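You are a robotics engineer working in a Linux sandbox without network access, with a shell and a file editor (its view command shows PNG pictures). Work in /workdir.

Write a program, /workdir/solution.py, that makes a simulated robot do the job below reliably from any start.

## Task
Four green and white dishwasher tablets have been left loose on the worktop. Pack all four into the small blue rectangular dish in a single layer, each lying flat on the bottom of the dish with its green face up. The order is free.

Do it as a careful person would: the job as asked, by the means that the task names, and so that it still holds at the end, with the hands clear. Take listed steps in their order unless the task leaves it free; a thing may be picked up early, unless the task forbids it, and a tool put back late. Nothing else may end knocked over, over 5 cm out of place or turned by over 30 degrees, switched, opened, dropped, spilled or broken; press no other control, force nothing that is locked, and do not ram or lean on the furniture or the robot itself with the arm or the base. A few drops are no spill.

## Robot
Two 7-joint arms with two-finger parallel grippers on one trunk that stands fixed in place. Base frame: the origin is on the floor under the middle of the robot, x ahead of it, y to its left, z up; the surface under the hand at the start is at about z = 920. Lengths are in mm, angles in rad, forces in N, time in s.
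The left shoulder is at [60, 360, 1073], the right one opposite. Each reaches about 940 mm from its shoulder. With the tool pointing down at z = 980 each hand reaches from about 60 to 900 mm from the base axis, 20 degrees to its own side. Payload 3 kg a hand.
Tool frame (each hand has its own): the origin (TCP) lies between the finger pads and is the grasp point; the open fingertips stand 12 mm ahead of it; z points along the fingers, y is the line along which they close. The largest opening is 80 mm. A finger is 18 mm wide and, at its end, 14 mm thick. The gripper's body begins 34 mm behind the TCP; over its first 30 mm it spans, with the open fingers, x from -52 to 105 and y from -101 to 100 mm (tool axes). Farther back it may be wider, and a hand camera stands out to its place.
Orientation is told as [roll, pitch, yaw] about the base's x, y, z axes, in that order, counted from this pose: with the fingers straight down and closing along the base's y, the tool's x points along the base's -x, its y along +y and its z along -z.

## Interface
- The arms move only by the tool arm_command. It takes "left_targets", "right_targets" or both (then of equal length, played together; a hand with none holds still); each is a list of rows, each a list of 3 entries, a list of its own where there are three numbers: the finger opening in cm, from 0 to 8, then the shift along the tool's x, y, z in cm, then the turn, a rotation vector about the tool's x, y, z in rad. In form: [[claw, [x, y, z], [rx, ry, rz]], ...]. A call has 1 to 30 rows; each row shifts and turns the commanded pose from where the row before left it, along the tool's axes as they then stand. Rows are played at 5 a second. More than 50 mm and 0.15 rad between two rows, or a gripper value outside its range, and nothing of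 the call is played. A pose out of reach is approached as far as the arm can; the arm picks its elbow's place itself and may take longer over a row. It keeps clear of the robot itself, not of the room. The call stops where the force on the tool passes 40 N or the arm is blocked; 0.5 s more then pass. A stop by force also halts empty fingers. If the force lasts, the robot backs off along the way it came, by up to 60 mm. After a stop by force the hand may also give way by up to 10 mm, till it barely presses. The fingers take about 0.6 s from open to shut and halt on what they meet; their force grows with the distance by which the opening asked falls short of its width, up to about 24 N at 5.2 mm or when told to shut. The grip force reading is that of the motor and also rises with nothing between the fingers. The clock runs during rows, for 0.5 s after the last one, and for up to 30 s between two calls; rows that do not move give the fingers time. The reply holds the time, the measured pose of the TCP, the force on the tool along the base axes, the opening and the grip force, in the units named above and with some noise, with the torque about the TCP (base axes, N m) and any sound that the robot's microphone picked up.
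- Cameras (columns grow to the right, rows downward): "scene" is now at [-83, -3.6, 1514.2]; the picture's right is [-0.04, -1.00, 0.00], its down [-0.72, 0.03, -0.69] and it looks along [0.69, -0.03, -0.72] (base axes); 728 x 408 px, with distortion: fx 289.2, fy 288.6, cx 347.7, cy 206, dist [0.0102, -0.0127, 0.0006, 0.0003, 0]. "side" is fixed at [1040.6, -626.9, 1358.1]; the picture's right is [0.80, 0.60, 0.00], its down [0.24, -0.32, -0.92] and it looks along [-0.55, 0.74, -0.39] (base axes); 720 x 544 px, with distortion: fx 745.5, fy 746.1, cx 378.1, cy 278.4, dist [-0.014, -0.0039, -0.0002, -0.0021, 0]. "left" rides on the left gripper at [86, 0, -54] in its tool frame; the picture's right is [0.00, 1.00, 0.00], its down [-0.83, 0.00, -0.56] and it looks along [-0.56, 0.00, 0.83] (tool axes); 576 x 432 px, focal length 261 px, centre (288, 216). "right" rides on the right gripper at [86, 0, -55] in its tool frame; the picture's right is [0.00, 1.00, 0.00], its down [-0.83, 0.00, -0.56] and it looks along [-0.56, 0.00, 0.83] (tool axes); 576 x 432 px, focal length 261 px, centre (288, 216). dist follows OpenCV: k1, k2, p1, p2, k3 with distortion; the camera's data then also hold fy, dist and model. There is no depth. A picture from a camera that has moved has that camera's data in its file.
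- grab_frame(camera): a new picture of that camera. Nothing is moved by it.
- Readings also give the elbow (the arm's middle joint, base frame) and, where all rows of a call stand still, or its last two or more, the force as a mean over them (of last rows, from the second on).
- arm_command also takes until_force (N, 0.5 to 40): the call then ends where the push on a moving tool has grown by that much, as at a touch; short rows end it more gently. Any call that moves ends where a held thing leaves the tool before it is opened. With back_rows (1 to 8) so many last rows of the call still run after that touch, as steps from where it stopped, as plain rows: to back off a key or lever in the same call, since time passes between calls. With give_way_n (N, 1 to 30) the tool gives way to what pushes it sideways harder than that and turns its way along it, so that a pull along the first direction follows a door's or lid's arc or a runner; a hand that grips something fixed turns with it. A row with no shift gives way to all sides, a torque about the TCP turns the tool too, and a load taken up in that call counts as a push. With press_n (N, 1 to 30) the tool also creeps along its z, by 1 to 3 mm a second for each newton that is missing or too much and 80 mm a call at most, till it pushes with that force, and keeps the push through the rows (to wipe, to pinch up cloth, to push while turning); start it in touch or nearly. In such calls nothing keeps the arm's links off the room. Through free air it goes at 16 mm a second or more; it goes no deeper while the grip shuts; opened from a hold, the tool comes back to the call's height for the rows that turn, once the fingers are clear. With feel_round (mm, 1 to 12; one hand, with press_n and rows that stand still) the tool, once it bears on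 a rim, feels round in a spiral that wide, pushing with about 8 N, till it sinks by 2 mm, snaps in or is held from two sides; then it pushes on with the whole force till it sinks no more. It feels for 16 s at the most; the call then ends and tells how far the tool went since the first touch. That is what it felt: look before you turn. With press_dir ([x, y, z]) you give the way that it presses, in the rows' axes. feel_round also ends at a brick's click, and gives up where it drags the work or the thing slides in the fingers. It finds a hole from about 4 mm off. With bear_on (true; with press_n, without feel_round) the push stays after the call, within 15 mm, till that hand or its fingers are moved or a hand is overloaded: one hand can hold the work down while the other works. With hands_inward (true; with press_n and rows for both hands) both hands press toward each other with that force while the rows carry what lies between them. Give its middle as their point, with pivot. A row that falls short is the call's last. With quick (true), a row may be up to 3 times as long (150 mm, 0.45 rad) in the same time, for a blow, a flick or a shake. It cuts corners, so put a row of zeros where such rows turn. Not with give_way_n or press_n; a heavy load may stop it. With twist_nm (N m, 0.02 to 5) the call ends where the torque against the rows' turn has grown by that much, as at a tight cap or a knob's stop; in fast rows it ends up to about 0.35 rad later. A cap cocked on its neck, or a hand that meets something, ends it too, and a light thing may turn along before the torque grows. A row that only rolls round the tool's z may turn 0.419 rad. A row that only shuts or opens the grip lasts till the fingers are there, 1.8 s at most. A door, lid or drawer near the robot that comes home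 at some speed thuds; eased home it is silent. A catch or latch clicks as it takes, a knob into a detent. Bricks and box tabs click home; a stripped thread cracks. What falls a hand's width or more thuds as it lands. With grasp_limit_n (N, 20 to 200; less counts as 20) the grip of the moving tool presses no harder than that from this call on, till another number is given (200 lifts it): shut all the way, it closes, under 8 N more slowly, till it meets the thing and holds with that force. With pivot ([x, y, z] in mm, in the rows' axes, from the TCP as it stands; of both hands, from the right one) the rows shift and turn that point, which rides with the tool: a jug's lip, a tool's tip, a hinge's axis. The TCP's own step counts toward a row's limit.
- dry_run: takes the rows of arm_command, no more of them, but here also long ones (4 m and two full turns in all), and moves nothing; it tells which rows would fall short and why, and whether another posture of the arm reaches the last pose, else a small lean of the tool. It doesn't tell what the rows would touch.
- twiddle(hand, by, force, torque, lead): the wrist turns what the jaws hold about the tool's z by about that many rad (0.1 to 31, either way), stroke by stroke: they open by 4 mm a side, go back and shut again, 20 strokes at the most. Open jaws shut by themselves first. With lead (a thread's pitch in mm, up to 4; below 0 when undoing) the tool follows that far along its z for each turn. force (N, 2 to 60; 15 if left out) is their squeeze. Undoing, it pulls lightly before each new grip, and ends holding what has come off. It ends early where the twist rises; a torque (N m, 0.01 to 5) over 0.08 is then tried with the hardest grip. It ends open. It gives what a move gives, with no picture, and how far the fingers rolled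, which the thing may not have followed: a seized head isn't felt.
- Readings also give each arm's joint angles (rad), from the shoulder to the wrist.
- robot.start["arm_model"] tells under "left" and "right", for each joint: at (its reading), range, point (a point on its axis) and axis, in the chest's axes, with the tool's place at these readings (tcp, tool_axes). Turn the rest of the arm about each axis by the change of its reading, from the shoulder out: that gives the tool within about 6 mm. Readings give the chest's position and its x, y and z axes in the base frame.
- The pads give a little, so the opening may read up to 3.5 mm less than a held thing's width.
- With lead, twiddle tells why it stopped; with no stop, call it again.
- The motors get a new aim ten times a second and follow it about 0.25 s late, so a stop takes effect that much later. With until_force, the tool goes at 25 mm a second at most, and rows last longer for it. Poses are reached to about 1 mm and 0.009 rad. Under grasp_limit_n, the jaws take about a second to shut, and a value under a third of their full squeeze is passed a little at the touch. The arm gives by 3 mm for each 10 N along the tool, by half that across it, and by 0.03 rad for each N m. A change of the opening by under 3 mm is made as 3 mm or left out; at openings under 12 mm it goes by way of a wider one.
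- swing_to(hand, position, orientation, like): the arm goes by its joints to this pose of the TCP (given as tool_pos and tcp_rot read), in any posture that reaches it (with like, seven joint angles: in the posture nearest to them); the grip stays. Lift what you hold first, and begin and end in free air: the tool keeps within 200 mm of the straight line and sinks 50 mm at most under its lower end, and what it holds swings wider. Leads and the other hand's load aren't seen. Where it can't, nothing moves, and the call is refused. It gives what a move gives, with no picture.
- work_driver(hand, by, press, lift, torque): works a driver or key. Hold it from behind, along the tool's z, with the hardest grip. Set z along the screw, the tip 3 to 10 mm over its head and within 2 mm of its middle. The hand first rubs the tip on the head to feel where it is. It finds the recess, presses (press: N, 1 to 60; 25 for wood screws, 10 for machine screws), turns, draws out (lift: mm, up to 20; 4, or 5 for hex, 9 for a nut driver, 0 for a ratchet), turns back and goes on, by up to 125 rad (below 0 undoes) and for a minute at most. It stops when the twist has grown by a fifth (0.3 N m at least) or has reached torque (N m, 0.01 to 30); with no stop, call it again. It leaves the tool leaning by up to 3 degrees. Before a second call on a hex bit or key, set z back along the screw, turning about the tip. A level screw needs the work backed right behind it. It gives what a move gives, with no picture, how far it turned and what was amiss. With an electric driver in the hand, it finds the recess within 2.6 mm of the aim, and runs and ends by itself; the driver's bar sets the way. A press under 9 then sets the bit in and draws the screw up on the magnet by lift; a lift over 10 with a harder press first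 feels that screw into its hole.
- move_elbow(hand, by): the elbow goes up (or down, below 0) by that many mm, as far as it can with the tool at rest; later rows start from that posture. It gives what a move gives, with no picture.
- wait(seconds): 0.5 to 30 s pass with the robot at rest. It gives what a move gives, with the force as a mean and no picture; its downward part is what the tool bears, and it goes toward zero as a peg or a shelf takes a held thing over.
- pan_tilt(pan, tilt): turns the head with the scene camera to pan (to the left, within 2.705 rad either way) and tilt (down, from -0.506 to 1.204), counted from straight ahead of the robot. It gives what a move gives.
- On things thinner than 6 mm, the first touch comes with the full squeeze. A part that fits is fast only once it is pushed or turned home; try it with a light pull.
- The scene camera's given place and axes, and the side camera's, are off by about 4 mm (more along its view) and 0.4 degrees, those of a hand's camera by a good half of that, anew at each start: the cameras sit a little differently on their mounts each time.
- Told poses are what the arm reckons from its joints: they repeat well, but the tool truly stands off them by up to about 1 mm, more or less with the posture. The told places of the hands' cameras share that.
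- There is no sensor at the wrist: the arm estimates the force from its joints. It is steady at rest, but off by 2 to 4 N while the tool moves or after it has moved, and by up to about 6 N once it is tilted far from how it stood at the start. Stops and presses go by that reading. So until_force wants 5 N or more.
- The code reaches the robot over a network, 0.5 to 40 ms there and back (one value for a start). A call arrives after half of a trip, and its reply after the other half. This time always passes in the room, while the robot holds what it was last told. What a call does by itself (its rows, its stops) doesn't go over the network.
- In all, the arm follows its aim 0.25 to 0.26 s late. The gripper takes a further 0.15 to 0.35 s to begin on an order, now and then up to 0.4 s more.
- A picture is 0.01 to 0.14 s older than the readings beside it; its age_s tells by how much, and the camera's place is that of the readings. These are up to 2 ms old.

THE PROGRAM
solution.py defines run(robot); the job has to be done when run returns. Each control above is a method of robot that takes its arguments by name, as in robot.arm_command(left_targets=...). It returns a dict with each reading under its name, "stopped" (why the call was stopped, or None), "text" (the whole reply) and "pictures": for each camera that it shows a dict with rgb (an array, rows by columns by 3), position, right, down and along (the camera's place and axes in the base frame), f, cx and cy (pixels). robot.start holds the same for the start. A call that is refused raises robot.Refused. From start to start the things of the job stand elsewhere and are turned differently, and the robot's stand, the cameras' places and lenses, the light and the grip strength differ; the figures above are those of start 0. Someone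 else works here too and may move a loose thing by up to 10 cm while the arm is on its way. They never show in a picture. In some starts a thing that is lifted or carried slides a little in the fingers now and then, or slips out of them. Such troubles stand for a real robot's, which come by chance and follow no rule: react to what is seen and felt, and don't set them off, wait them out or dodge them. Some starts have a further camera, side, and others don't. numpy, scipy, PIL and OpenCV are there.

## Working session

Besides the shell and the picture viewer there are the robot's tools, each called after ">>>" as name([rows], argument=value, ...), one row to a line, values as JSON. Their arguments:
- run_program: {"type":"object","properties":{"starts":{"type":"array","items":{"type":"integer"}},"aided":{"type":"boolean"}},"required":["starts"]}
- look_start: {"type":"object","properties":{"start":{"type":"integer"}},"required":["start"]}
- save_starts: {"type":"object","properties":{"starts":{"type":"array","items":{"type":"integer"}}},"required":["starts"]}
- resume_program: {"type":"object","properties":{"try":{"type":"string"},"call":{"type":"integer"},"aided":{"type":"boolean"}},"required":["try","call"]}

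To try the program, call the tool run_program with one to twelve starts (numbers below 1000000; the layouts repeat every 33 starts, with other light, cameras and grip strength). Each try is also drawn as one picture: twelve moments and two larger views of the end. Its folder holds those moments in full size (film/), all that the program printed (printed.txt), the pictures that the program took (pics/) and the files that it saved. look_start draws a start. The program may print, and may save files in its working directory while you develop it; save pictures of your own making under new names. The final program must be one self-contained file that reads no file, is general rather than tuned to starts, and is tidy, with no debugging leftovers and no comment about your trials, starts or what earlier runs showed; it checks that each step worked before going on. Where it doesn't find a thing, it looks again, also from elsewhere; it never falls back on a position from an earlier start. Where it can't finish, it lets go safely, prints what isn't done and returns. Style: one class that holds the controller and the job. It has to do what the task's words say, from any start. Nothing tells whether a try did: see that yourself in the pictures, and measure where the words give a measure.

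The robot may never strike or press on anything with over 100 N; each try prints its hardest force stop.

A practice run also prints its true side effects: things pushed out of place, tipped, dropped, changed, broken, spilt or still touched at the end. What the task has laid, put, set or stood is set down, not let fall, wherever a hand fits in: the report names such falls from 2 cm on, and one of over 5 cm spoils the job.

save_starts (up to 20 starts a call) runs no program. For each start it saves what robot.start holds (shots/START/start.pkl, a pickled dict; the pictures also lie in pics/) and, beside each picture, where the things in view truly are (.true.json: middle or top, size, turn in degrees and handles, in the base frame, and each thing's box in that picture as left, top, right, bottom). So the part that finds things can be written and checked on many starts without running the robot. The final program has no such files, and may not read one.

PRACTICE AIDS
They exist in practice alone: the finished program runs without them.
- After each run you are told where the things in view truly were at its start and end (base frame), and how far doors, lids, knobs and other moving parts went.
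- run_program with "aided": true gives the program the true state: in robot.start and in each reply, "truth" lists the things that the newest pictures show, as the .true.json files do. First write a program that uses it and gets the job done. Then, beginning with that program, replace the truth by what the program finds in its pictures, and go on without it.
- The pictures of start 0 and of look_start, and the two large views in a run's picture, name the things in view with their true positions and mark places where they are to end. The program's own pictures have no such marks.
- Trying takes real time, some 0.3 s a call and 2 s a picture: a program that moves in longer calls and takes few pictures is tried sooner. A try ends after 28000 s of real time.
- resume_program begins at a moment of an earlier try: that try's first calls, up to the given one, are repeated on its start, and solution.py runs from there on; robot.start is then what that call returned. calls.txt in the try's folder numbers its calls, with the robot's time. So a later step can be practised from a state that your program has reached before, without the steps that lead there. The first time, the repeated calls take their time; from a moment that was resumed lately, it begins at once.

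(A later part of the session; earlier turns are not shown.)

```bash
cd /workdir; cat > summ.py <<'E'
import json,glob,pickle,sys
for s in range(40):
    try: d=pickle.load(open(f'shots/{s}/start.pkl','rb'))
    except: continue
    th={}
    for f in glob.glob(f'shots/{s}/pics/*.true.json'):
        for t in json.load(open(f))['things']:
            if 'centre' in t: th[(t['name'],tuple(t['centre']))]=t
    print('---',s,list(d['pictures']),d['left_tool_pos'],d['right_tool_pos'],d['head pan, tilt'],d['chest position'])
    for k,t in sorted(th.items()):
        if 'tablet' in k[0] or len(sys.argv)>1: print('   ',t['name'],t['centre'],t.get('size'),t.get('yaw'),t.get('tilt'),t.get('foot_top_z'))
E
python3 summ.py
```

```text
--- 0 ['scene', 'right', 'left', 'side'] [561.3, 178.4, 1161.9] [516.4, -176.4, 1156.0] [-0.044, 0.81] [0.2, 0.1, 1073.1]
    dishwasher tablet [633.0, 173.0, 927.0] [35.0, 25.0, 13.0] -18.0 0 [920.0, 933.0]
    dishwasher tablet [645.0, -211.0, 927.0] [35.0, 25.0, 13.0] -41.0 0 [920.0, 933.0]
    dishwasher tablet [701.0, 64.0, 927.0] [35.0, 25.0, 13.0] 107.0 0 [920.0, 933.0]
    dishwasher tablet [755.0, -73.0, 927.0] [35.0, 25.0, 13.0] 179.0 0 [920.0, 933.0]
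    tablet dish [840.0, 33.0, 934.0] [130.0, 90.0, 28.0] -89.0 0 [920.0, 948.0]
--- 1 ['scene', 'right', 'left', 'side'] [573.0, 248.0, 1156.0] [503.8, -126.2, 1213.5] [0.208, 0.571] [0.0, -0.0, 1072.9]
    dishwasher tablet [558.0, -135.0, 927.0] [35.0, 25.0, 13.0] -95.0 0 [920.0, 933.0]
    dishwasher tablet [565.0, 150.0, 927.0] [35.0, 25.0, 13.0] -102.0 0 [920.0, 933.0]
    dishwasher tablet [566.0, -38.0, 927.0] [35.0, 25.0, 13.0] 119.0 0 [920.0, 933.0]
    dishwasher tablet [607.0, 268.0, 927.0] [35.0, 25.0, 13.0] -22.0 0 [920.0, 933.0]
    tablet dish [701.0, 68.0, 934.0] [130.0, 90.0, 28.0] 70.0 0 [920.0, 948.0]
--- 2 ['scene', 'right', 'left', 'side'] [536.8, 208.0, 1224.2] [469.7, -276.7, 1230.3] [-0.3, 0.606] [0.2, 0.0, 1073.0]
    dishwasher tablet [448.0, -119.0, 927.0] [35.0, 25.0, 13.0] 0.0 0 [920.0, 933.0]
    dishwasher tablet [472.0, -69.0, 927.0] [35.0, 25.0, 13.0] -153.0 0 [920.0, 933.0]
    dishwasher tablet [497.0, 30.0, 927.0] [35.0, 25.0, 13.0] -69.0 0 [920.0, 933.0]
    dishwasher tablet [520.0, 100.0, 927.0] [35.0, 25.0, 13.0] -90.0 0 [920.0, 933.0]
    tablet dish [632.0, -40.0, 934.0] [130.0, 90.0, 28.0] -42.0 0 [920.0, 948.0]
--- 3 ['scene', 'right', 'left', 'side'] [513.1, 272.4, 1177.4] [571.6, -117.4, 1154.5] [0.176, 0.501] [-0.2, 0.0, 1073.0]
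    dishwasher tablet [523.0, -69.0, 927.0] [35.0, 25.0, 13.0] -61.0 0 [920.0, 933.0]
    dishwasher tablet [603.0, 183.0, 927.0] [35.0, 25.0, 13.0] 48.0 0 [920.0, 933.0]
    dishwasher tablet [633.0, 54.0, 927.0] [35.0, 25.0, 13.0] 25.0 0 [920.0, 933.0]
    dishwasher tablet [671.0, 272.0, 927.0] [35.0, 25.0, 13.0] -23.0 0 [920.0, 933.0]
    tablet dish [750.0, 72.0, 934.0] [130.0, 90.0, 28.0] -14.0 0 [920.0, 948.0]
--- 4 ['scene', 'right', 'left', 'side'] [616.7, 301.9, 1154.9] [604.7, -266.1, 1208.0] [0.103, 0.712] [-0.2, -0.2, 1073.0]
    dishwasher tablet [424.0, -135.0, 927.0] [35.0, 25.0, 13.0] 61.0 0 [920.0, 933.0]
    dishwasher tablet [555.0, 146.0, 927.0] [35.0, 25.0, 13.0] -15.0 0 [920.0, 933.0]
    dishwasher tablet [584.0, -25.0, 927.0] [35.0, 25.0, 13.0] 80.0 0 [920.0, 933.0]
    dishwasher tablet [587.0, 34.0, 927.0] [35.0, 25.0, 13.0] 54.0 0 [920.0, 933.0]
--- 5 ['scene', 'right', 'left', 'side'] [541.8, 336.3, 1178.5] [501.3, -170.6, 1146.7] [0.12, 0.639] [-0.1, 0.1, 1073.0]
    dishwasher tablet [414.0, -98.0, 927.0] [35.0, 25.0, 13.0] -113.0 0 [920.0, 933.0]
    dishwasher tablet [579.0, 158.0, 927.0] [35.0, 25.0, 13.0] 90.0 0 [920.0, 933.0]
    dishwasher tablet [580.0, 249.0, 927.0] [35.0, 25.0, 13.0] -103.0 0 [920.0, 933.0]
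    dishwasher tablet [596.0, -58.0, 927.0] [35.0, 25.0, 13.0] 113.0 0 [920.0, 933.0]
    tablet dish [701.0, 56.0, 934.0] [130.0, 90.0, 28.0] -134.0 0 [920.0, 948.0]
--- 6 ['scene', 'right', 'left', 'side'] [616.0, 255.3, 1138.7] [510.2, -206.7, 1205.3] [0.136, 0.77] [0.1, -0.1, 1073.0]
    dishwasher tablet [545.0, 63.0, 927.0] [35.0, 25.0, 13.0] 179.0 0 [920.0, 933.0]
    dishwasher tablet [552.0, 190.0, 927.0] [35.0, 25.0, 13.0] 40.0 0 [920.0, 933.0]
    dishwasher tablet [611.0, -199.0, 927.0] [35.0, 25.0, 13.0] -84.0 0 [920.0, 933.0]
    dishwasher tablet [612.0, -6.0, 927.0] [35.0, 25.0, 13.0] -154.0 0 [920.0, 933.0]
    tablet dish [729.0, 66.0, 934.0] [130.0, 90.0, 28.0] -163.0 0 [920.0, 948.0]
--- 7 ['scene', 'right', 'left', 'side'] [512.7, 385.0, 1194.0] [621.8, -99.3, 1137.3] [0.337, 0.56] [-0.2, -0.0, 1072.9]
    dishwasher tablet [521.0, -12.0, 927.0] [35.0, 25.0, 13.0] -150.0 0 [920.0, 933.0]
    dishwasher tablet [574.0, 52.0, 927.0] [35.0, 25.0, 13.0] 153.0 0 [920.0, 933.0]
    dishwasher tablet [666.0, 124.0, 927.0] [35.0, 25.0, 13.0] 10.0 0 [920.0, 933.0]
    dishwasher tablet [684.0, 325.0, 927.0] [35.0, 25.0, 13.0] -165.0 0 [920.0, 933.0]
    tablet dish [785.0, 83.0, 934.0] [130.0, 90.0, 28.0] 87.0 0 [920.0, 948.0]
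--- 8 ['scene', 'right', 'left', 'side'] [565.5, 281.2, 1183.3] [618.2, -202.5, 1129.0] [-0.209, 0.744] [-0.2, -0.2, 1073.0]
    dishwasher tablet [495.0, 8.0, 927.0] [35.0, 25.0, 13.0] -160.0 0 [920.0, 933.0]
    dishwasher tablet [520.0, 200.0, 927.0] [35.0, 25.0, 13.0] -90.0 0 [920.0, 933.0]
    dishwasher tablet [590.0, 170.0, 927.0] [35.0, 25.0, 13.0] 160.0 0 [920.0, 933.0]
    dishwasher tablet [594.0, -118.0, 927.0] [35.0, 25.0, 13.0] -118.0 0 [920.0, 933.0]
    tablet dish [613.0, 67.0, 934.0] [130.0, 90.0, 28.0] -79.0 0 [920.0, 948.0]
--- 9 ['scene', 'right', 'left', 'side'] [543.2, 273.2, 1222.3] [519.9, -215.0, 1149.3] [-0.087, 0.752] [-0.1, -0.0, 1072.9]
    dishwasher tablet [517.0, -184.0, 927.0] [35.0, 25.0, 13.0] -18.0 0 [920.0, 933.0]
    dishwasher tablet [559.0, 14.0, 927.0] [35.0, 25.0, 13.0] -152.0 0 [920.0, 933.0]
    dishwasher tablet [587.0, 211.0, 927.0] [35.0, 25.0, 13.0] -130.0 0 [920.0, 933.0]
    dishwasher tablet [615.0, -25.0, 927.0] [35.0, 25.0, 13.0] -43.0 0 [920.0, 933.0]
    tablet dish [715.0, 20.0, 934.0] [130.0, 90.0, 28.0] -90.0 0 [920.0, 948.0]
--- 10 ['scene', 'right', 'left', 'side'] [503.6, 289.2, 1201.7] [552.5, -190.5, 1225.7] [0.009, 0.698] [-0.0, 0.0, 1073.0]
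    dishwasher tablet [466.0, -113.0, 927.0] [35.0, 25.0, 13.0] 31.0 0 [920.0, 933.0]
    dishwasher tablet [547.0, 16.0, 927.0] [35.0, 25.0, 13.0] -106.0 0 [920.0, 933.0]
    dishwasher tablet [557.0, -36.0, 927.0] [35.0, 25.0, 13.0] -19.0 0 [920.0, 933.0]
    dishwasher tablet [638.0, 180.0, 927.0] [35.0, 25.0, 13.0] -53.0 0 [920.0, 933.0]
    tablet dish [684.0, 26.0, 934.0] [130.0, 90.0, 28.0] 26.0 0 [920.0, 948.0]
--- 11 ['scene', 'right', 'left', 'side'] [553.3, 196.4, 1166.6] [523.3, -216.8, 1202.1] [-0.176, 0.621] [0.0, 0.0, 1072.9]
    dishwasher tablet [507.0, -171.0, 927.0] [35.0, 25.0, 13.0] -124.0 0 [920.0, 933.0]
    dishwasher tablet [588.0, 21.0, 927.0] [35.0, 25.0, 13.0] 58.0 0 [920.0, 933.0]
    dishwasher tablet [628.0, 229.0, 927.0] [35.0, 25.0, 13.0] -65.0 0 [920.0, 933.0]
    dishwasher tablet [665.0, -65.0, 927.0] [35.0, 25.0, 13.0] 51.0 0 [920.0, 933.0]
    tablet dish [727.0, 64.0, 934.0] [130.0, 90.0, 28.0] 159.0 0 [920.0, 948.0]
--- 12 ['scene', 'right', 'left', 'side'] [536.9, 196.6, 1131.7] [480.5, -260.8, 1168.2] [-0.052, 0.902] [0.0, -0.2, 1072.9]
    dishwasher tablet [474.0, -162.0, 927.0] [35.0, 25.0, 13.0] -116.0 0 [920.0, 933.0]
    dishwasher tablet [590.0, 153.0, 927.0] [35.0, 25.0, 13.0] 5.0 0 [920.0, 933.0]
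    dishwasher tablet [595.0, -128.0, 927.0] [35.0, 25.0, 13.0] -92.0 0 [920.0, 933.0]
    dishwasher tablet [643.0, 74.0, 927.0] [35.0, 25.0, 13.0] 75.0 0 [920.0, 933.0]
    tablet dish [683.0, -38.0, 934.0] [130.0, 90.0, 28.0] -104.0 0 [920.0, 948.0]
--- 13 ['scene', 'right', 'left', 'side'] [449.9, 272.3, 1148.0] [602.2, -262.5, 1127.8] [-0.07, 0.757] [-0.1, -0.1, 1072.9]
    dishwasher tablet [485.0, -98.0, 927.0] [35.0, 25.0, 13.0] 68.0 0 [920.0, 933.0]
    dishwasher tablet [635.0, 222.0, 927.0] [35.0, 25.0, 13.0] 115.0 0 [920.0, 933.0]
    dishwasher tablet [640.0, -56.0, 927.0] [35.0, 25.0, 13.0] 23.0 0 [920.0, 933.0]
    dishwasher tablet [646.0, 21.0, 927.0] [35.0, 25.0, 13.0] -84.0 0 [920.0, 933.0]
    tablet dish [770.0, 61.0, 934.0] [130.0, 90.0, 28.0] -109.0 0 [920.0, 948.0]
--- 14 ['scene', 'right', 'left', 'side'] [535.9, 165.8, 1133.1] [608.8, -341.8, 1166.0] [0.124, 0.853] [-0.0, -0.0, 1073.1]
    dishwasher tablet [508.0, -246.0, 927.0] [35.0, 25.0, 13.0] 150.0 0 [920.0, 933.0]
    dishwasher tablet [522.0, -78.0, 927.0] [35.0, 25.0, 13.0] -87.0 0 [920.0, 933.0]
    dishwasher tablet [545.0, 113.0, 927.0] [35.0, 25.0, 13.0] 139.0 0 [920.0, 933.0]
    dishwasher tablet [597.0, 47.0, 927.0] [35.0, 25.0, 13.0] -70.0 0 [920.0, 933.0]
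    tablet dish [715.0, -30.0, 934.0] [130.0, 90.0, 28.0] -90.0 0 [920.0, 948.0]
--- 15 ['scene', 'right', 'left', 'side'] [601.6, 293.7, 1125.9] [566.3, -207.5, 1128.8] [0.084, 0.518] [0.1, -0.0, 1072.9]
    dishwasher tablet [531.0, -79.0, 927.0] [35.0, 25.0, 13.0] 113.0 0 [920.0, 933.0]
    dishwasher tablet [602.0, 107.0, 927.0] [35.0, 25.0, 13.0] 9.0 0 [920.0, 933.0]
    dishwasher tablet [609.0, 18.0, 927.0] [35.0, 25.0, 13.0] -36.0 0 [920.0, 933.0]
    dishwasher tablet [677.0, 279.0, 927.0] [35.0, 25.0, 13.0] 17.0 0 [920.0, 933.0]
    tablet dish [724.0, 66.0, 934.0] [130.0, 90.0, 28.0] 62.0 0 [920.0, 948.0]
--- 16 ['scene', 'right', 'left', 'side'] [584.1, 159.5, 1208.7] [500.4, -248.6, 1193.6] [-0.387, 0.621] [-0.1, 0.0, 1072.9]
    dishwasher tablet [536.0, -224.0, 927.0] [35.0, 25.0, 13.0] -98.0 0 [920.0, 933.0]
    dishwasher tablet [564.0, -37.0, 927.0] [35.0, 25.0, 13.0] 70.0 0 [920.0, 933.0]
    dishwasher tablet [633.0, -148.0, 927.0] [35.0, 25.0, 13.0] 156.0 0 [920.0, 933.0]
    dishwasher tablet [655.0, 107.0, 927.0] [35.0, 25.0, 13.0] 22.0 0 [920.0, 933.0]
    tablet dish [682.0, -39.0, 934.0] [130.0, 90.0, 28.0] -21.0 0 [920.0, 948.0]
--- 17 ['scene', 'right', 'left', 'side'] [517.5, 113.2, 1143.5] [585.7, -382.0, 1158.9] [-0.246, 0.883] [0.0, -0.1, 1072.9]
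    dishwasher tablet [468.0, 99.0, 927.0] [35.0, 25.0, 13.0] 56.0 0 [920.0, 933.0]
    dishwasher tablet [546.0, -248.0, 927.0] [35.0, 25.0, 13.0] 30.0 0 [920.0, 933.0]
    dishwasher tablet [586.0, -156.0, 927.0] [35.0, 25.0, 13.0] -157.0 0 [920.0, 933.0]
    dishwasher tablet [593.0, 36.0, 927.0] [35.0, 25.0, 13.0] 163.0 0 [920.0, 933.0]
    tablet dish [701.0, 4.0, 934.0] [130.0, 90.0, 28.0] -109.0 0 [920.0, 948.0]
--- 18 ['scene', 'right', 'left', 'side'] [489.2, 266.4, 1225.7] [603.3, -227.2, 1208.7] [0.122, 0.853] [-0.0, 0.0, 1073.1]
    dishwasher tablet [498.0, 169.0, 927.0] [35.0, 25.0, 13.0] -157.0 0 [920.0, 933.0]
    dishwasher tablet [534.0, -196.0, 927.0] [35.0, 25.0, 13.0] -140.0 0 [920.0, 933.0]
    dishwasher tablet [612.0, -92.0, 927.0] [35.0, 25.0, 13.0] 122.0 0 [920.0, 933.0]
    dishwasher tablet [617.0, 105.0, 927.0] [35.0, 25.0, 13.0] -20.0 0 [920.0, 933.0]
    tablet dish [715.0, 20.0, 934.0] [130.0, 90.0, 28.0] -90.0 0 [920.0, 948.0]
--- 19 ['scene', 'right', 'left', 'side'] [628.5, 270.2, 1203.6] [581.6, -285.7, 1139.2] [-0.091, 0.763] [-0.1, -0.1, 1073.1]
    dishwasher tablet [521.0, -139.0, 927.0] [35.0, 25.0, 13.0] 13.0 0 [920.0, 933.0]
    dishwasher tablet [541.0, 60.0, 927.0] [35.0, 25.0, 13.0] -164.0 0 [920.0, 933.0]
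    dishwasher tablet [623.0, -24.0, 927.0] [35.0, 25.0, 13.0] 28.0 0 [920.0, 933.0]
    dishwasher tablet [650.0, -107.0, 927.0] [35.0, 25.0, 13.0] -24.0 0 [920.0, 933.0]
    tablet dish [765.0, -30.0, 934.0] [130.0, 90.0, 28.0] -90.0 0 [920.0, 948.0]
--- 20 ['scene', 'right', 'left', 'side'] [649.8, 245.0, 1124.0] [531.7, -243.9, 1196.0] [-0.175, 0.791] [-0.2, -0.1, 1072.9]
    dishwasher tablet [569.0, 121.0, 927.0] [35.0, 25.0, 13.0] 65.0 0 [920.0, 933.0]
    dishwasher tablet [586.0, -43.0, 927.0] [35.0, 25.0, 13.0] -177.0 0 [920.0, 933.0]
    dishwasher tablet [597.0, 6.0, 927.0] [35.0, 25.0, 13.0] 44.0 0 [920.0, 933.0]
    dishwasher tablet [688.0, -185.0, 927.0] [35.0, 25.0, 13.0] 48.0 0 [920.0, 933.0]
    tablet dish [703.0, 20.0, 934.0] [130.0, 90.0, 28.0] -92.0 0 [920.0, 948.0]
--- 21 ['scene', 'right', 'left', 'side'] [530.4, 293.6, 1124.8] [577.7, -298.3, 1124.2] [0.293, 0.677] [0.2, 0.1, 1073.0]
    dishwasher tablet [464.0, -193.0, 927.0] [35.0, 25.0, 13.0] -144.0 0 [920.0, 933.0]
    dishwasher tablet [542.0, -44.0, 927.0] [35.0, 25.0, 13.0] 171.0 0 [920.0, 933.0]
    dishwasher tablet [578.0, 210.0, 927.0] [35.0, 25.0, 13.0] 138.0 0 [920.0, 933.0]
    dishwasher tablet [636.0, 43.0, 927.0] [35.0, 25.0, 13.0] -27.0 0 [920.0, 933.0]
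    tablet dish [715.0, 20.0, 934.0] [130.0, 90.0, 28.0] -90.0 0 [920.0, 948.0]
--- 22 ['scene', 'right', 'left', 'side'] [618.1, 250.6, 1146.7] [603.8, -177.7, 1208.4] [0.33, 0.757] [0.0, -0.1, 1073.0]
    dishwasher tablet [571.0, -109.0, 927.0] [35.0, 25.0, 13.0] -68.0 0 [920.0, 933.0]
    dishwasher tablet [626.0, 8.0, 927.0] [35.0, 25.0, 13.0] 22.0 0 [920.0, 933.0]
    dishwasher tablet [645.0, 222.0, 927.0] [35.0, 25.0, 13.0] 66.0 0 [920.0, 933.0]
    dishwasher tablet [735.0, -39.0, 927.0] [35.0, 25.0, 13.0] -38.0 0 [920.0, 933.0]
    tablet dish [780.0, 44.0, 934.0] [130.0, 90.0, 28.0] 1.0 0 [920.0, 948.0]
--- 23 ['scene', 'right', 'left', 'side'] [580.5, 279.8, 1195.6] [498.4, -176.3, 1179.2] [0.042, 0.543] [-0.0, 0.0, 1072.9]
    dishwasher tablet [510.0, -130.0, 927.0] [35.0, 25.0, 13.0] -61.0 0 [920.0, 933.0]
    dishwasher tablet [581.0, 13.0, 927.0] [35.0, 25.0, 13.0] -66.0 0 [920.0, 933.0]
    dishwasher tablet [610.0, 180.0, 927.0] [35.0, 25.0, 13.0] 144.0 0 [920.0, 933.0]
    dishwasher tablet [663.0, -101.0, 927.0] [35.0, 25.0, 13.0] 23.0 0 [920.0, 933.0]
    tablet dish [743.0, 29.0, 934.0] [130.0, 90.0, 28.0] -96.0 0 [920.0, 948.0]
--- 24 ['scene', 'right', 'left', 'side'] [589.6, 206.4, 1131.8] [569.9, -316.7, 1182.8] [0.204, 0.541] [-0.0, 0.0, 1073.1]
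    dishwasher tablet [519.0, -233.0, 927.0] [35.0, 25.0, 13.0] -41.0 0 [920.0, 933.0]
    dishwasher tablet [551.0, 51.0, 927.0] [35.0, 25.0, 13.0] -72.0 0 [920.0, 933.0]
    dishwasher tablet [566.0, -23.0, 927.0] [35.0, 25.0, 13.0] -107.0 0 [920.0, 933.0]
    dishwasher tablet [601.0, -77.0, 927.0] [35.0, 25.0, 13.0] 78.0 0 [920.0, 933.0]
    tablet dish [715.0, -30.0, 934.0] [130.0, 90.0, 28.0] -90.0 0 [920.0, 948.0]
--- 25 ['scene', 'right', 'left', 'side'] [515.9, 360.9, 1185.9] [522.7, -90.3, 1146.0] [-0.124, 0.785] [0.0, 0.1, 1073.0]
    dishwasher tablet [477.0, -84.0, 927.0] [35.0, 25.0, 13.0] -127.0 0 [920.0, 933.0]
    dishwasher tablet [549.0, 31.0, 927.0] [35.0, 25.0, 13.0] -36.0 0 [920.0, 933.0]
    dishwasher tablet [576.0, 224.0, 927.0] [35.0, 25.0, 13.0] -65.0 0 [920.0, 933.0]
    dishwasher tablet [668.0, 155.0, 927.0] [35.0, 25.0, 13.0] 20.0 0 [920.0, 933.0]
    tablet dish [765.0, 70.0, 934.0] [130.0, 90.0, 28.0] -90.0 0 [920.0, 948.0]
--- 26 ['scene', 'right', 'left', 'side'] [594.9, 260.0, 1148.0] [567.8, -159.6, 1213.6] [-0.147, 0.789] [0.3, -0.1, 1072.8]
    dishwasher tablet [553.0, -121.0, 927.0] [35.0, 25.0, 13.0] -164.0 0 [920.0, 933.0]
    dishwasher tablet [586.0, 138.0, 927.0] [35.0, 25.0, 13.0] 89.0 0 [920.0, 933.0]
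    dishwasher tablet [607.0, 230.0, 927.0] [35.0, 25.0, 13.0] 128.0 0 [920.0, 933.0]
    dishwasher tablet [625.0, -55.0, 927.0] [35.0, 25.0, 13.0] -72.0 0 [920.0, 933.0]
    tablet dish [689.0, 66.0, 934.0] [130.0, 90.0, 28.0] -3.0 0 [920.0, 948.0]
--- 27 ['scene', 'right', 'left', 'side'] [579.9, 175.7, 1223.0] [532.3, -230.1, 1143.3] [0.061, 0.846] [-0.1, -0.0, 1072.9]
    dishwasher tablet [555.0, 103.0, 927.0] [35.0, 25.0, 13.0] 167.0 0 [920.0, 933.0]
    dishwasher tablet [603.0, 56.0, 927.0] [35.0, 25.0, 13.0] -21.0 0 [920.0, 933.0]
    dishwasher tablet [617.0, -27.0, 927.0] [35.0, 25.0, 13.0] -98.0 0 [920.0, 933.0]
    dishwasher tablet [668.0, -186.0, 927.0] [35.0, 25.0, 13.0] 8.0 0 [920.0, 933.0]
    tablet dish [732.0, 31.0, 934.0] [130.0, 90.0, 28.0] 170.0 0 [920.0, 948.0]
--- 28 ['scene', 'right', 'left', 'side'] [558.9, 235.6, 1131.7] [500.2, -268.4, 1202.4] [0.244, 0.688] [-0.1, 0.1, 1073.0]
    dishwasher tablet [583.0, 176.0, 927.0] [35.0, 25.0, 13.0] -22.0 0 [920.0, 933.0]
    dishwasher tablet [607.0, 49.0, 927.0] [35.0, 25.0, 13.0] 26.0 0 [920.0, 933.0]
    dishwasher tablet [643.0, -123.0, 927.0] [35.0, 25.0, 13.0] -95.0 0 [920.0, 933.0]
    dishwasher tablet [670.0, -200.0, 927.0] [35.0, 25.0, 13.0] 104.0 0 [920.0, 933.0]
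    tablet dish [745.0, 25.0, 934.0] [130.0, 90.0, 28.0] 89.0 0 [920.0, 948.0]
--- 29 ['scene', 'right', 'left', 'side'] [546.7, 171.2, 1171.1] [616.9, -310.6, 1189.0] [-0.297, 0.637] [0.2, 0.0, 1072.8]
    dishwasher tablet [586.0, 124.0, 927.0] [35.0, 25.0, 13.0] -112.0 0 [920.0, 933.0]
    dishwasher tablet [686.0, -28.0, 927.0] [35.0, 25.0, 13.0] -30.0 0 [920.0, 933.0]
    dishwasher tablet [700.0, 68.0, 927.0] [35.0, 25.0, 13.0] 98.0 0 [920.0, 933.0]
    dishwasher tablet [717.0, -244.0, 927.0] [35.0, 25.0, 13.0] -109.0 0 [920.0, 933.0]
    tablet dish [802.0, 7.0, 934.0] [130.0, 90.0, 28.0] -69.0 0 [920.0, 948.0]
--- 30 ['scene', 'right', 'left', 'side'] [332.2, 50.3, 1170.4] [487.2, -261.9, 1136.4] [-0.14, 0.838] [0.2, 0.1, 1072.9]
    dishwasher tablet [415.0, -259.0, 927.0] [35.0, 25.0, 13.0] 140.0 0 [920.0, 933.0]
    dishwasher tablet [479.0, 61.0, 927.0] [35.0, 25.0, 13.0] 11.0 0 [920.0, 933.0]
    dishwasher tablet [520.0, -132.0, 927.0] [35.0, 25.0, 13.0] -6.0 0 [920.0, 933.0]
    dishwasher tablet [635.0, -73.0, 927.0] [35.0, 25.0, 13.0] -36.0 0 [920.0, 933.0]
    tablet dish [715.0, -30.0, 934.0] [130.0, 90.0, 28.0] -90.0 0 [920.0, 948.0]
--- 31 ['scene', 'right', 'left', 'side'] [578.1, 248.7, 1150.0] [577.6, -322.8, 1138.0] [0.072, 0.86] [-0.1, 0.1, 1072.9]
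    dishwasher tablet [561.0, 133.0, 927.0] [35.0, 25.0, 13.0] -60.0 0 [920.0, 933.0]
    dishwasher tablet [597.0, -176.0, 927.0] [35.0, 25.0, 13.0] -13.0 0 [920.0, 933.0]
    dishwasher tablet [602.0, -38.0, 927.0] [35.0, 25.0, 13.0] 68.0 0 [920.0, 933.0]
    dishwasher tablet [602.0, 15.0, 927.0] [35.0, 25.0, 13.0] 100.0 0 [920.0, 933.0]
    tablet dish [724.0, 12.0, 934.0] [130.0, 90.0, 28.0] -114.0 0 [920.0, 948.0]
--- 32 ['scene', 'right', 'left', 'side'] [647.6, 211.0, 1160.2] [561.1, -254.7, 1177.3] [-0.372, 0.771] [-0.0, -0.0, 1073.0]
    dishwasher tablet [625.0, 130.0, 927.0] [35.0, 25.0, 13.0] -113.0 0 [920.0, 933.0]
    dishwasher tablet [648.0, 26.0, 927.0] [35.0, 25.0, 13.0] 118.0 0 [920.0, 933.0]
    dishwasher tablet [675.0, -214.0, 927.0] [35.0, 25.0, 13.0] 39.0 0 [920.0, 933.0]
    dishwasher tablet [679.0, -116.0, 927.0] [35.0, 25.0, 13.0] 16.0 0 [920.0, 933.0]
    tablet dish [758.0, 13.0, 934.0] [130.0, 90.0, 28.0] -19.0 0 [920.0, 948.0]
--- 33 ['scene', 'right', 'left', 'side'] [582.5, 188.5, 1191.5] [487.6, -177.3, 1163.6] [-0.284, 0.565] [-0.1, 0.1, 1073.0]
    dishwasher tablet [633.0, 173.0, 927.0] [35.0, 25.0, 13.0] -18.0 0 [920.0, 933.0]
    dishwasher tablet [645.0, -211.0, 927.0] [35.0, 25.0, 13.0] -41.0 0 [920.0, 933.0]
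    dishwasher tablet [701.0, 64.0, 927.0] [35.0, 25.0, 13.0] 107.0 0 [920.0, 933.0]
    dishwasher tablet [755.0, -73.0, 927.0] [35.0, 25.0, 13.0] 179.0 0 [920.0, 933.0]
    tablet dish [840.0, 33.0, 934.0] [130.0, 90.0, 28.0] -89.0 0 [920.0, 948.0]
--- 34 ['scene', 'right', 'left', 'side'] [490.2, 259.9, 1188.1] [636.9, -130.4, 1139.3] [0.29, 0.798] [-0.0, 0.2, 1073.0]
    dishwasher tablet [558.0, -135.0, 927.0] [35.0, 25.0, 13.0] -95.0 0 [920.0, 933.0]
    dishwasher tablet [565.0, 150.0, 927.0] [35.0, 25.0, 13.0] -102.0 0 [920.0, 933.0]
    dishwasher tablet [566.0, -38.0, 927.0] [35.0, 25.0, 13.0] 119.0 0 [920.0, 933.0]
    dishwasher tablet [607.0, 268.0, 927.0] [35.0, 25.0, 13.0] -22.0 0 [920.0, 933.0]
    tablet dish [701.0, 68.0, 934.0] [130.0, 90.0, 28.0] 70.0 0 [920.0, 948.0]
--- 35 ['scene', 'right', 'left', 'side'] [504.6, 170.1, 1179.4] [545.8, -292.8, 1148.8] [0.086, 0.848] [0.1, -0.1, 1072.9]
    dishwasher tablet [448.0, -119.0, 927.0] [35.0, 25.0, 13.0] 0.0 0 [920.0, 933.0]
    dishwasher tablet [472.0, -69.0, 927.0] [35.0, 25.0, 13.0] -153.0 0 [920.0, 933.0]
    dishwasher tablet [497.0, 30.0, 927.0] [35.0, 25.0, 13.0] -69.0 0 [920.0, 933.0]
    dishwasher tablet [520.0, 100.0, 927.0] [35.0, 25.0, 13.0] -90.0 0 [920.0, 933.0]
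    tablet dish [632.0, -40.0, 934.0] [130.0, 90.0, 28.0] -42.0 0 [920.0, 948.0]
--- 36 ['scene', 'right', 'left', 'side'] [450.4, 286.2, 1178.8] [520.5, -117.1, 1193.7] [0.126, 0.623] [-0.1, -0.1, 1072.9]
    dishwasher tablet [523.0, -69.0, 927.0] [35.0, 25.0, 13.0] -61.0 0 [920.0, 933.0]
    dishwasher tablet [603.0, 183.0, 927.0] [35.0, 25.0, 13.0] 48.0 0 [920.0, 933.0]
    dishwasher tablet [633.0, 54.0, 927.0] [35.0, 25.0, 13.0] 25.0 0 [920.0, 933.0]
    dishwasher tablet [671.0, 272.0, 927.0] [35.0, 25.0, 13.0] -23.0 0 [920.0, 933.0]
    tablet dish [750.0, 72.0, 934.0] [130.0, 90.0, 28.0] -14.0 0 [920.0, 948.0]
--- 37 ['scene', 'right', 'left', 'side'] [505.1, 222.7, 1180.9] [560.4, -185.8, 1201.9] [-0.028, 0.698] [0.1, 0.0, 1072.9]
    dishwasher tablet [424.0, -135.0, 927.0] [35.0, 25.0, 13.0] 61.0 0 [920.0, 933.0]
    dishwasher tablet [555.0, 146.0, 927.0] [35.0, 25.0, 13.0] -15.0 0 [920.0, 933.0]
    dishwasher tablet [584.0, -25.0, 927.0] [35.0, 25.0, 13.0] 80.0 0 [920.0, 933.0]
    dishwasher tablet [587.0, 34.0, 927.0] [35.0, 25.0, 13.0] 54.0 0 [920.0, 933.0]
    tablet dish [715.0, 20.0, 934.0] [130.0, 90.0, 28.0] -90.0 0 [920.0, 948.0]
--- 38 ['scene', 'right', 'left', 'side'] [600.9, 293.9, 1171.9] [562.7, -205.0, 1130.7] [0.431, 0.963] [-0.0, -0.1, 1072.9]
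    dishwasher tablet [414.0, -98.0, 927.0] [35.0, 25.0, 13.0] -113.0 0 [920.0, 933.0]
    dishwasher tablet [579.0, 158.0, 927.0] [35.0, 25.0, 13.0] 90.0 0 [920.0, 933.0]
    dishwasher tablet [580.0, 249.0, 927.0] [35.0, 25.0, 13.0] -103.0 0 [920.0, 933.0]
    dishwasher tablet [596.0, -58.0, 927.0] [35.0, 25.0, 13.0] 113.0 0 [920.0, 933.0]
    tablet dish [701.0, 56.0, 934.0] [130.0, 90.0, 28.0] -134.0 0 [920.0, 948.0]
--- 39 ['scene', 'right', 'left', 'side'] [607.6, 277.2, 1130.1] [566.2, -269.5, 1147.2] [-0.271, 0.534] [-0.2, -0.1, 1073.0]
    dishwasher tablet [545.0, 63.0, 927.0] [35.0, 25.0, 13.0] 179.0 0 [920.0, 933.0]
    dishwasher tablet [552.0, 190.0, 927.0] [35.0, 25.0, 13.0] 40.0 0 [920.0, 933.0]
    dishwasher tablet [611.0, -199.0, 927.0] [35.0, 25.0, 13.0] -84.0 0 [920.0, 933.0]
    dishwasher tablet [612.0, -6.0, 927.0] [35.0, 25.0, 13.0] -154.0 0 [920.0, 933.0]
    tablet dish [729.0, 66.0, 934.0] [130.0, 90.0, 28.0] -163.0 0 [920.0, 948.0]
```

```bash
cd /workdir; cat > mont.py <<'E'
import sys,cv2,numpy as np
def mont(files,out,cols=3,scale=1.0,labels=None):
    ims=[cv2.imread(f) if isinstance(f,str) else f for f in files]
    ims=[cv2.resize(i,None,fx=scale,fy=scale,interpolation=cv2.INTER_AREA if scale<1 else cv2.INTER_CUBIC) for i in ims]
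    h=max(i.shape[0] for i in ims);w=max(i.shape[1] for i in ims)
    rows=(len(ims)+cols-1)//cols
    M=np.zeros((rows*h,cols*w,3),np.uint8)
    for k,i in enumerate(ims):
        r,c=divmod(k,cols);M[r*h:r*h+i.shape[0],c*w:c*w+i.shape[1]]=i
        if labels: cv2.putText(M,str(labels[k]),(c*w+5,r*h+18),0,0.6,(0,255,255),2)
    cv2.imwrite(out,M)
E
python3 -c "
from mont import mont
mont([f'shots/{s}/pics/000_left.png' for s in range(0,12)],'/tmp/a.png',3,1,list(range(12)))
mont([f'shots/{s}/pics/000_side.png' for s in range(0,12)],'/tmp/b.png',3,0.8,list(range(12)))
mont([f'shots/{s}/pics/000_scene.png' for s in range(0,12)],'/tmp/c.png',3,0.9,list(range(12)))
"
```

```text
(no output)
```

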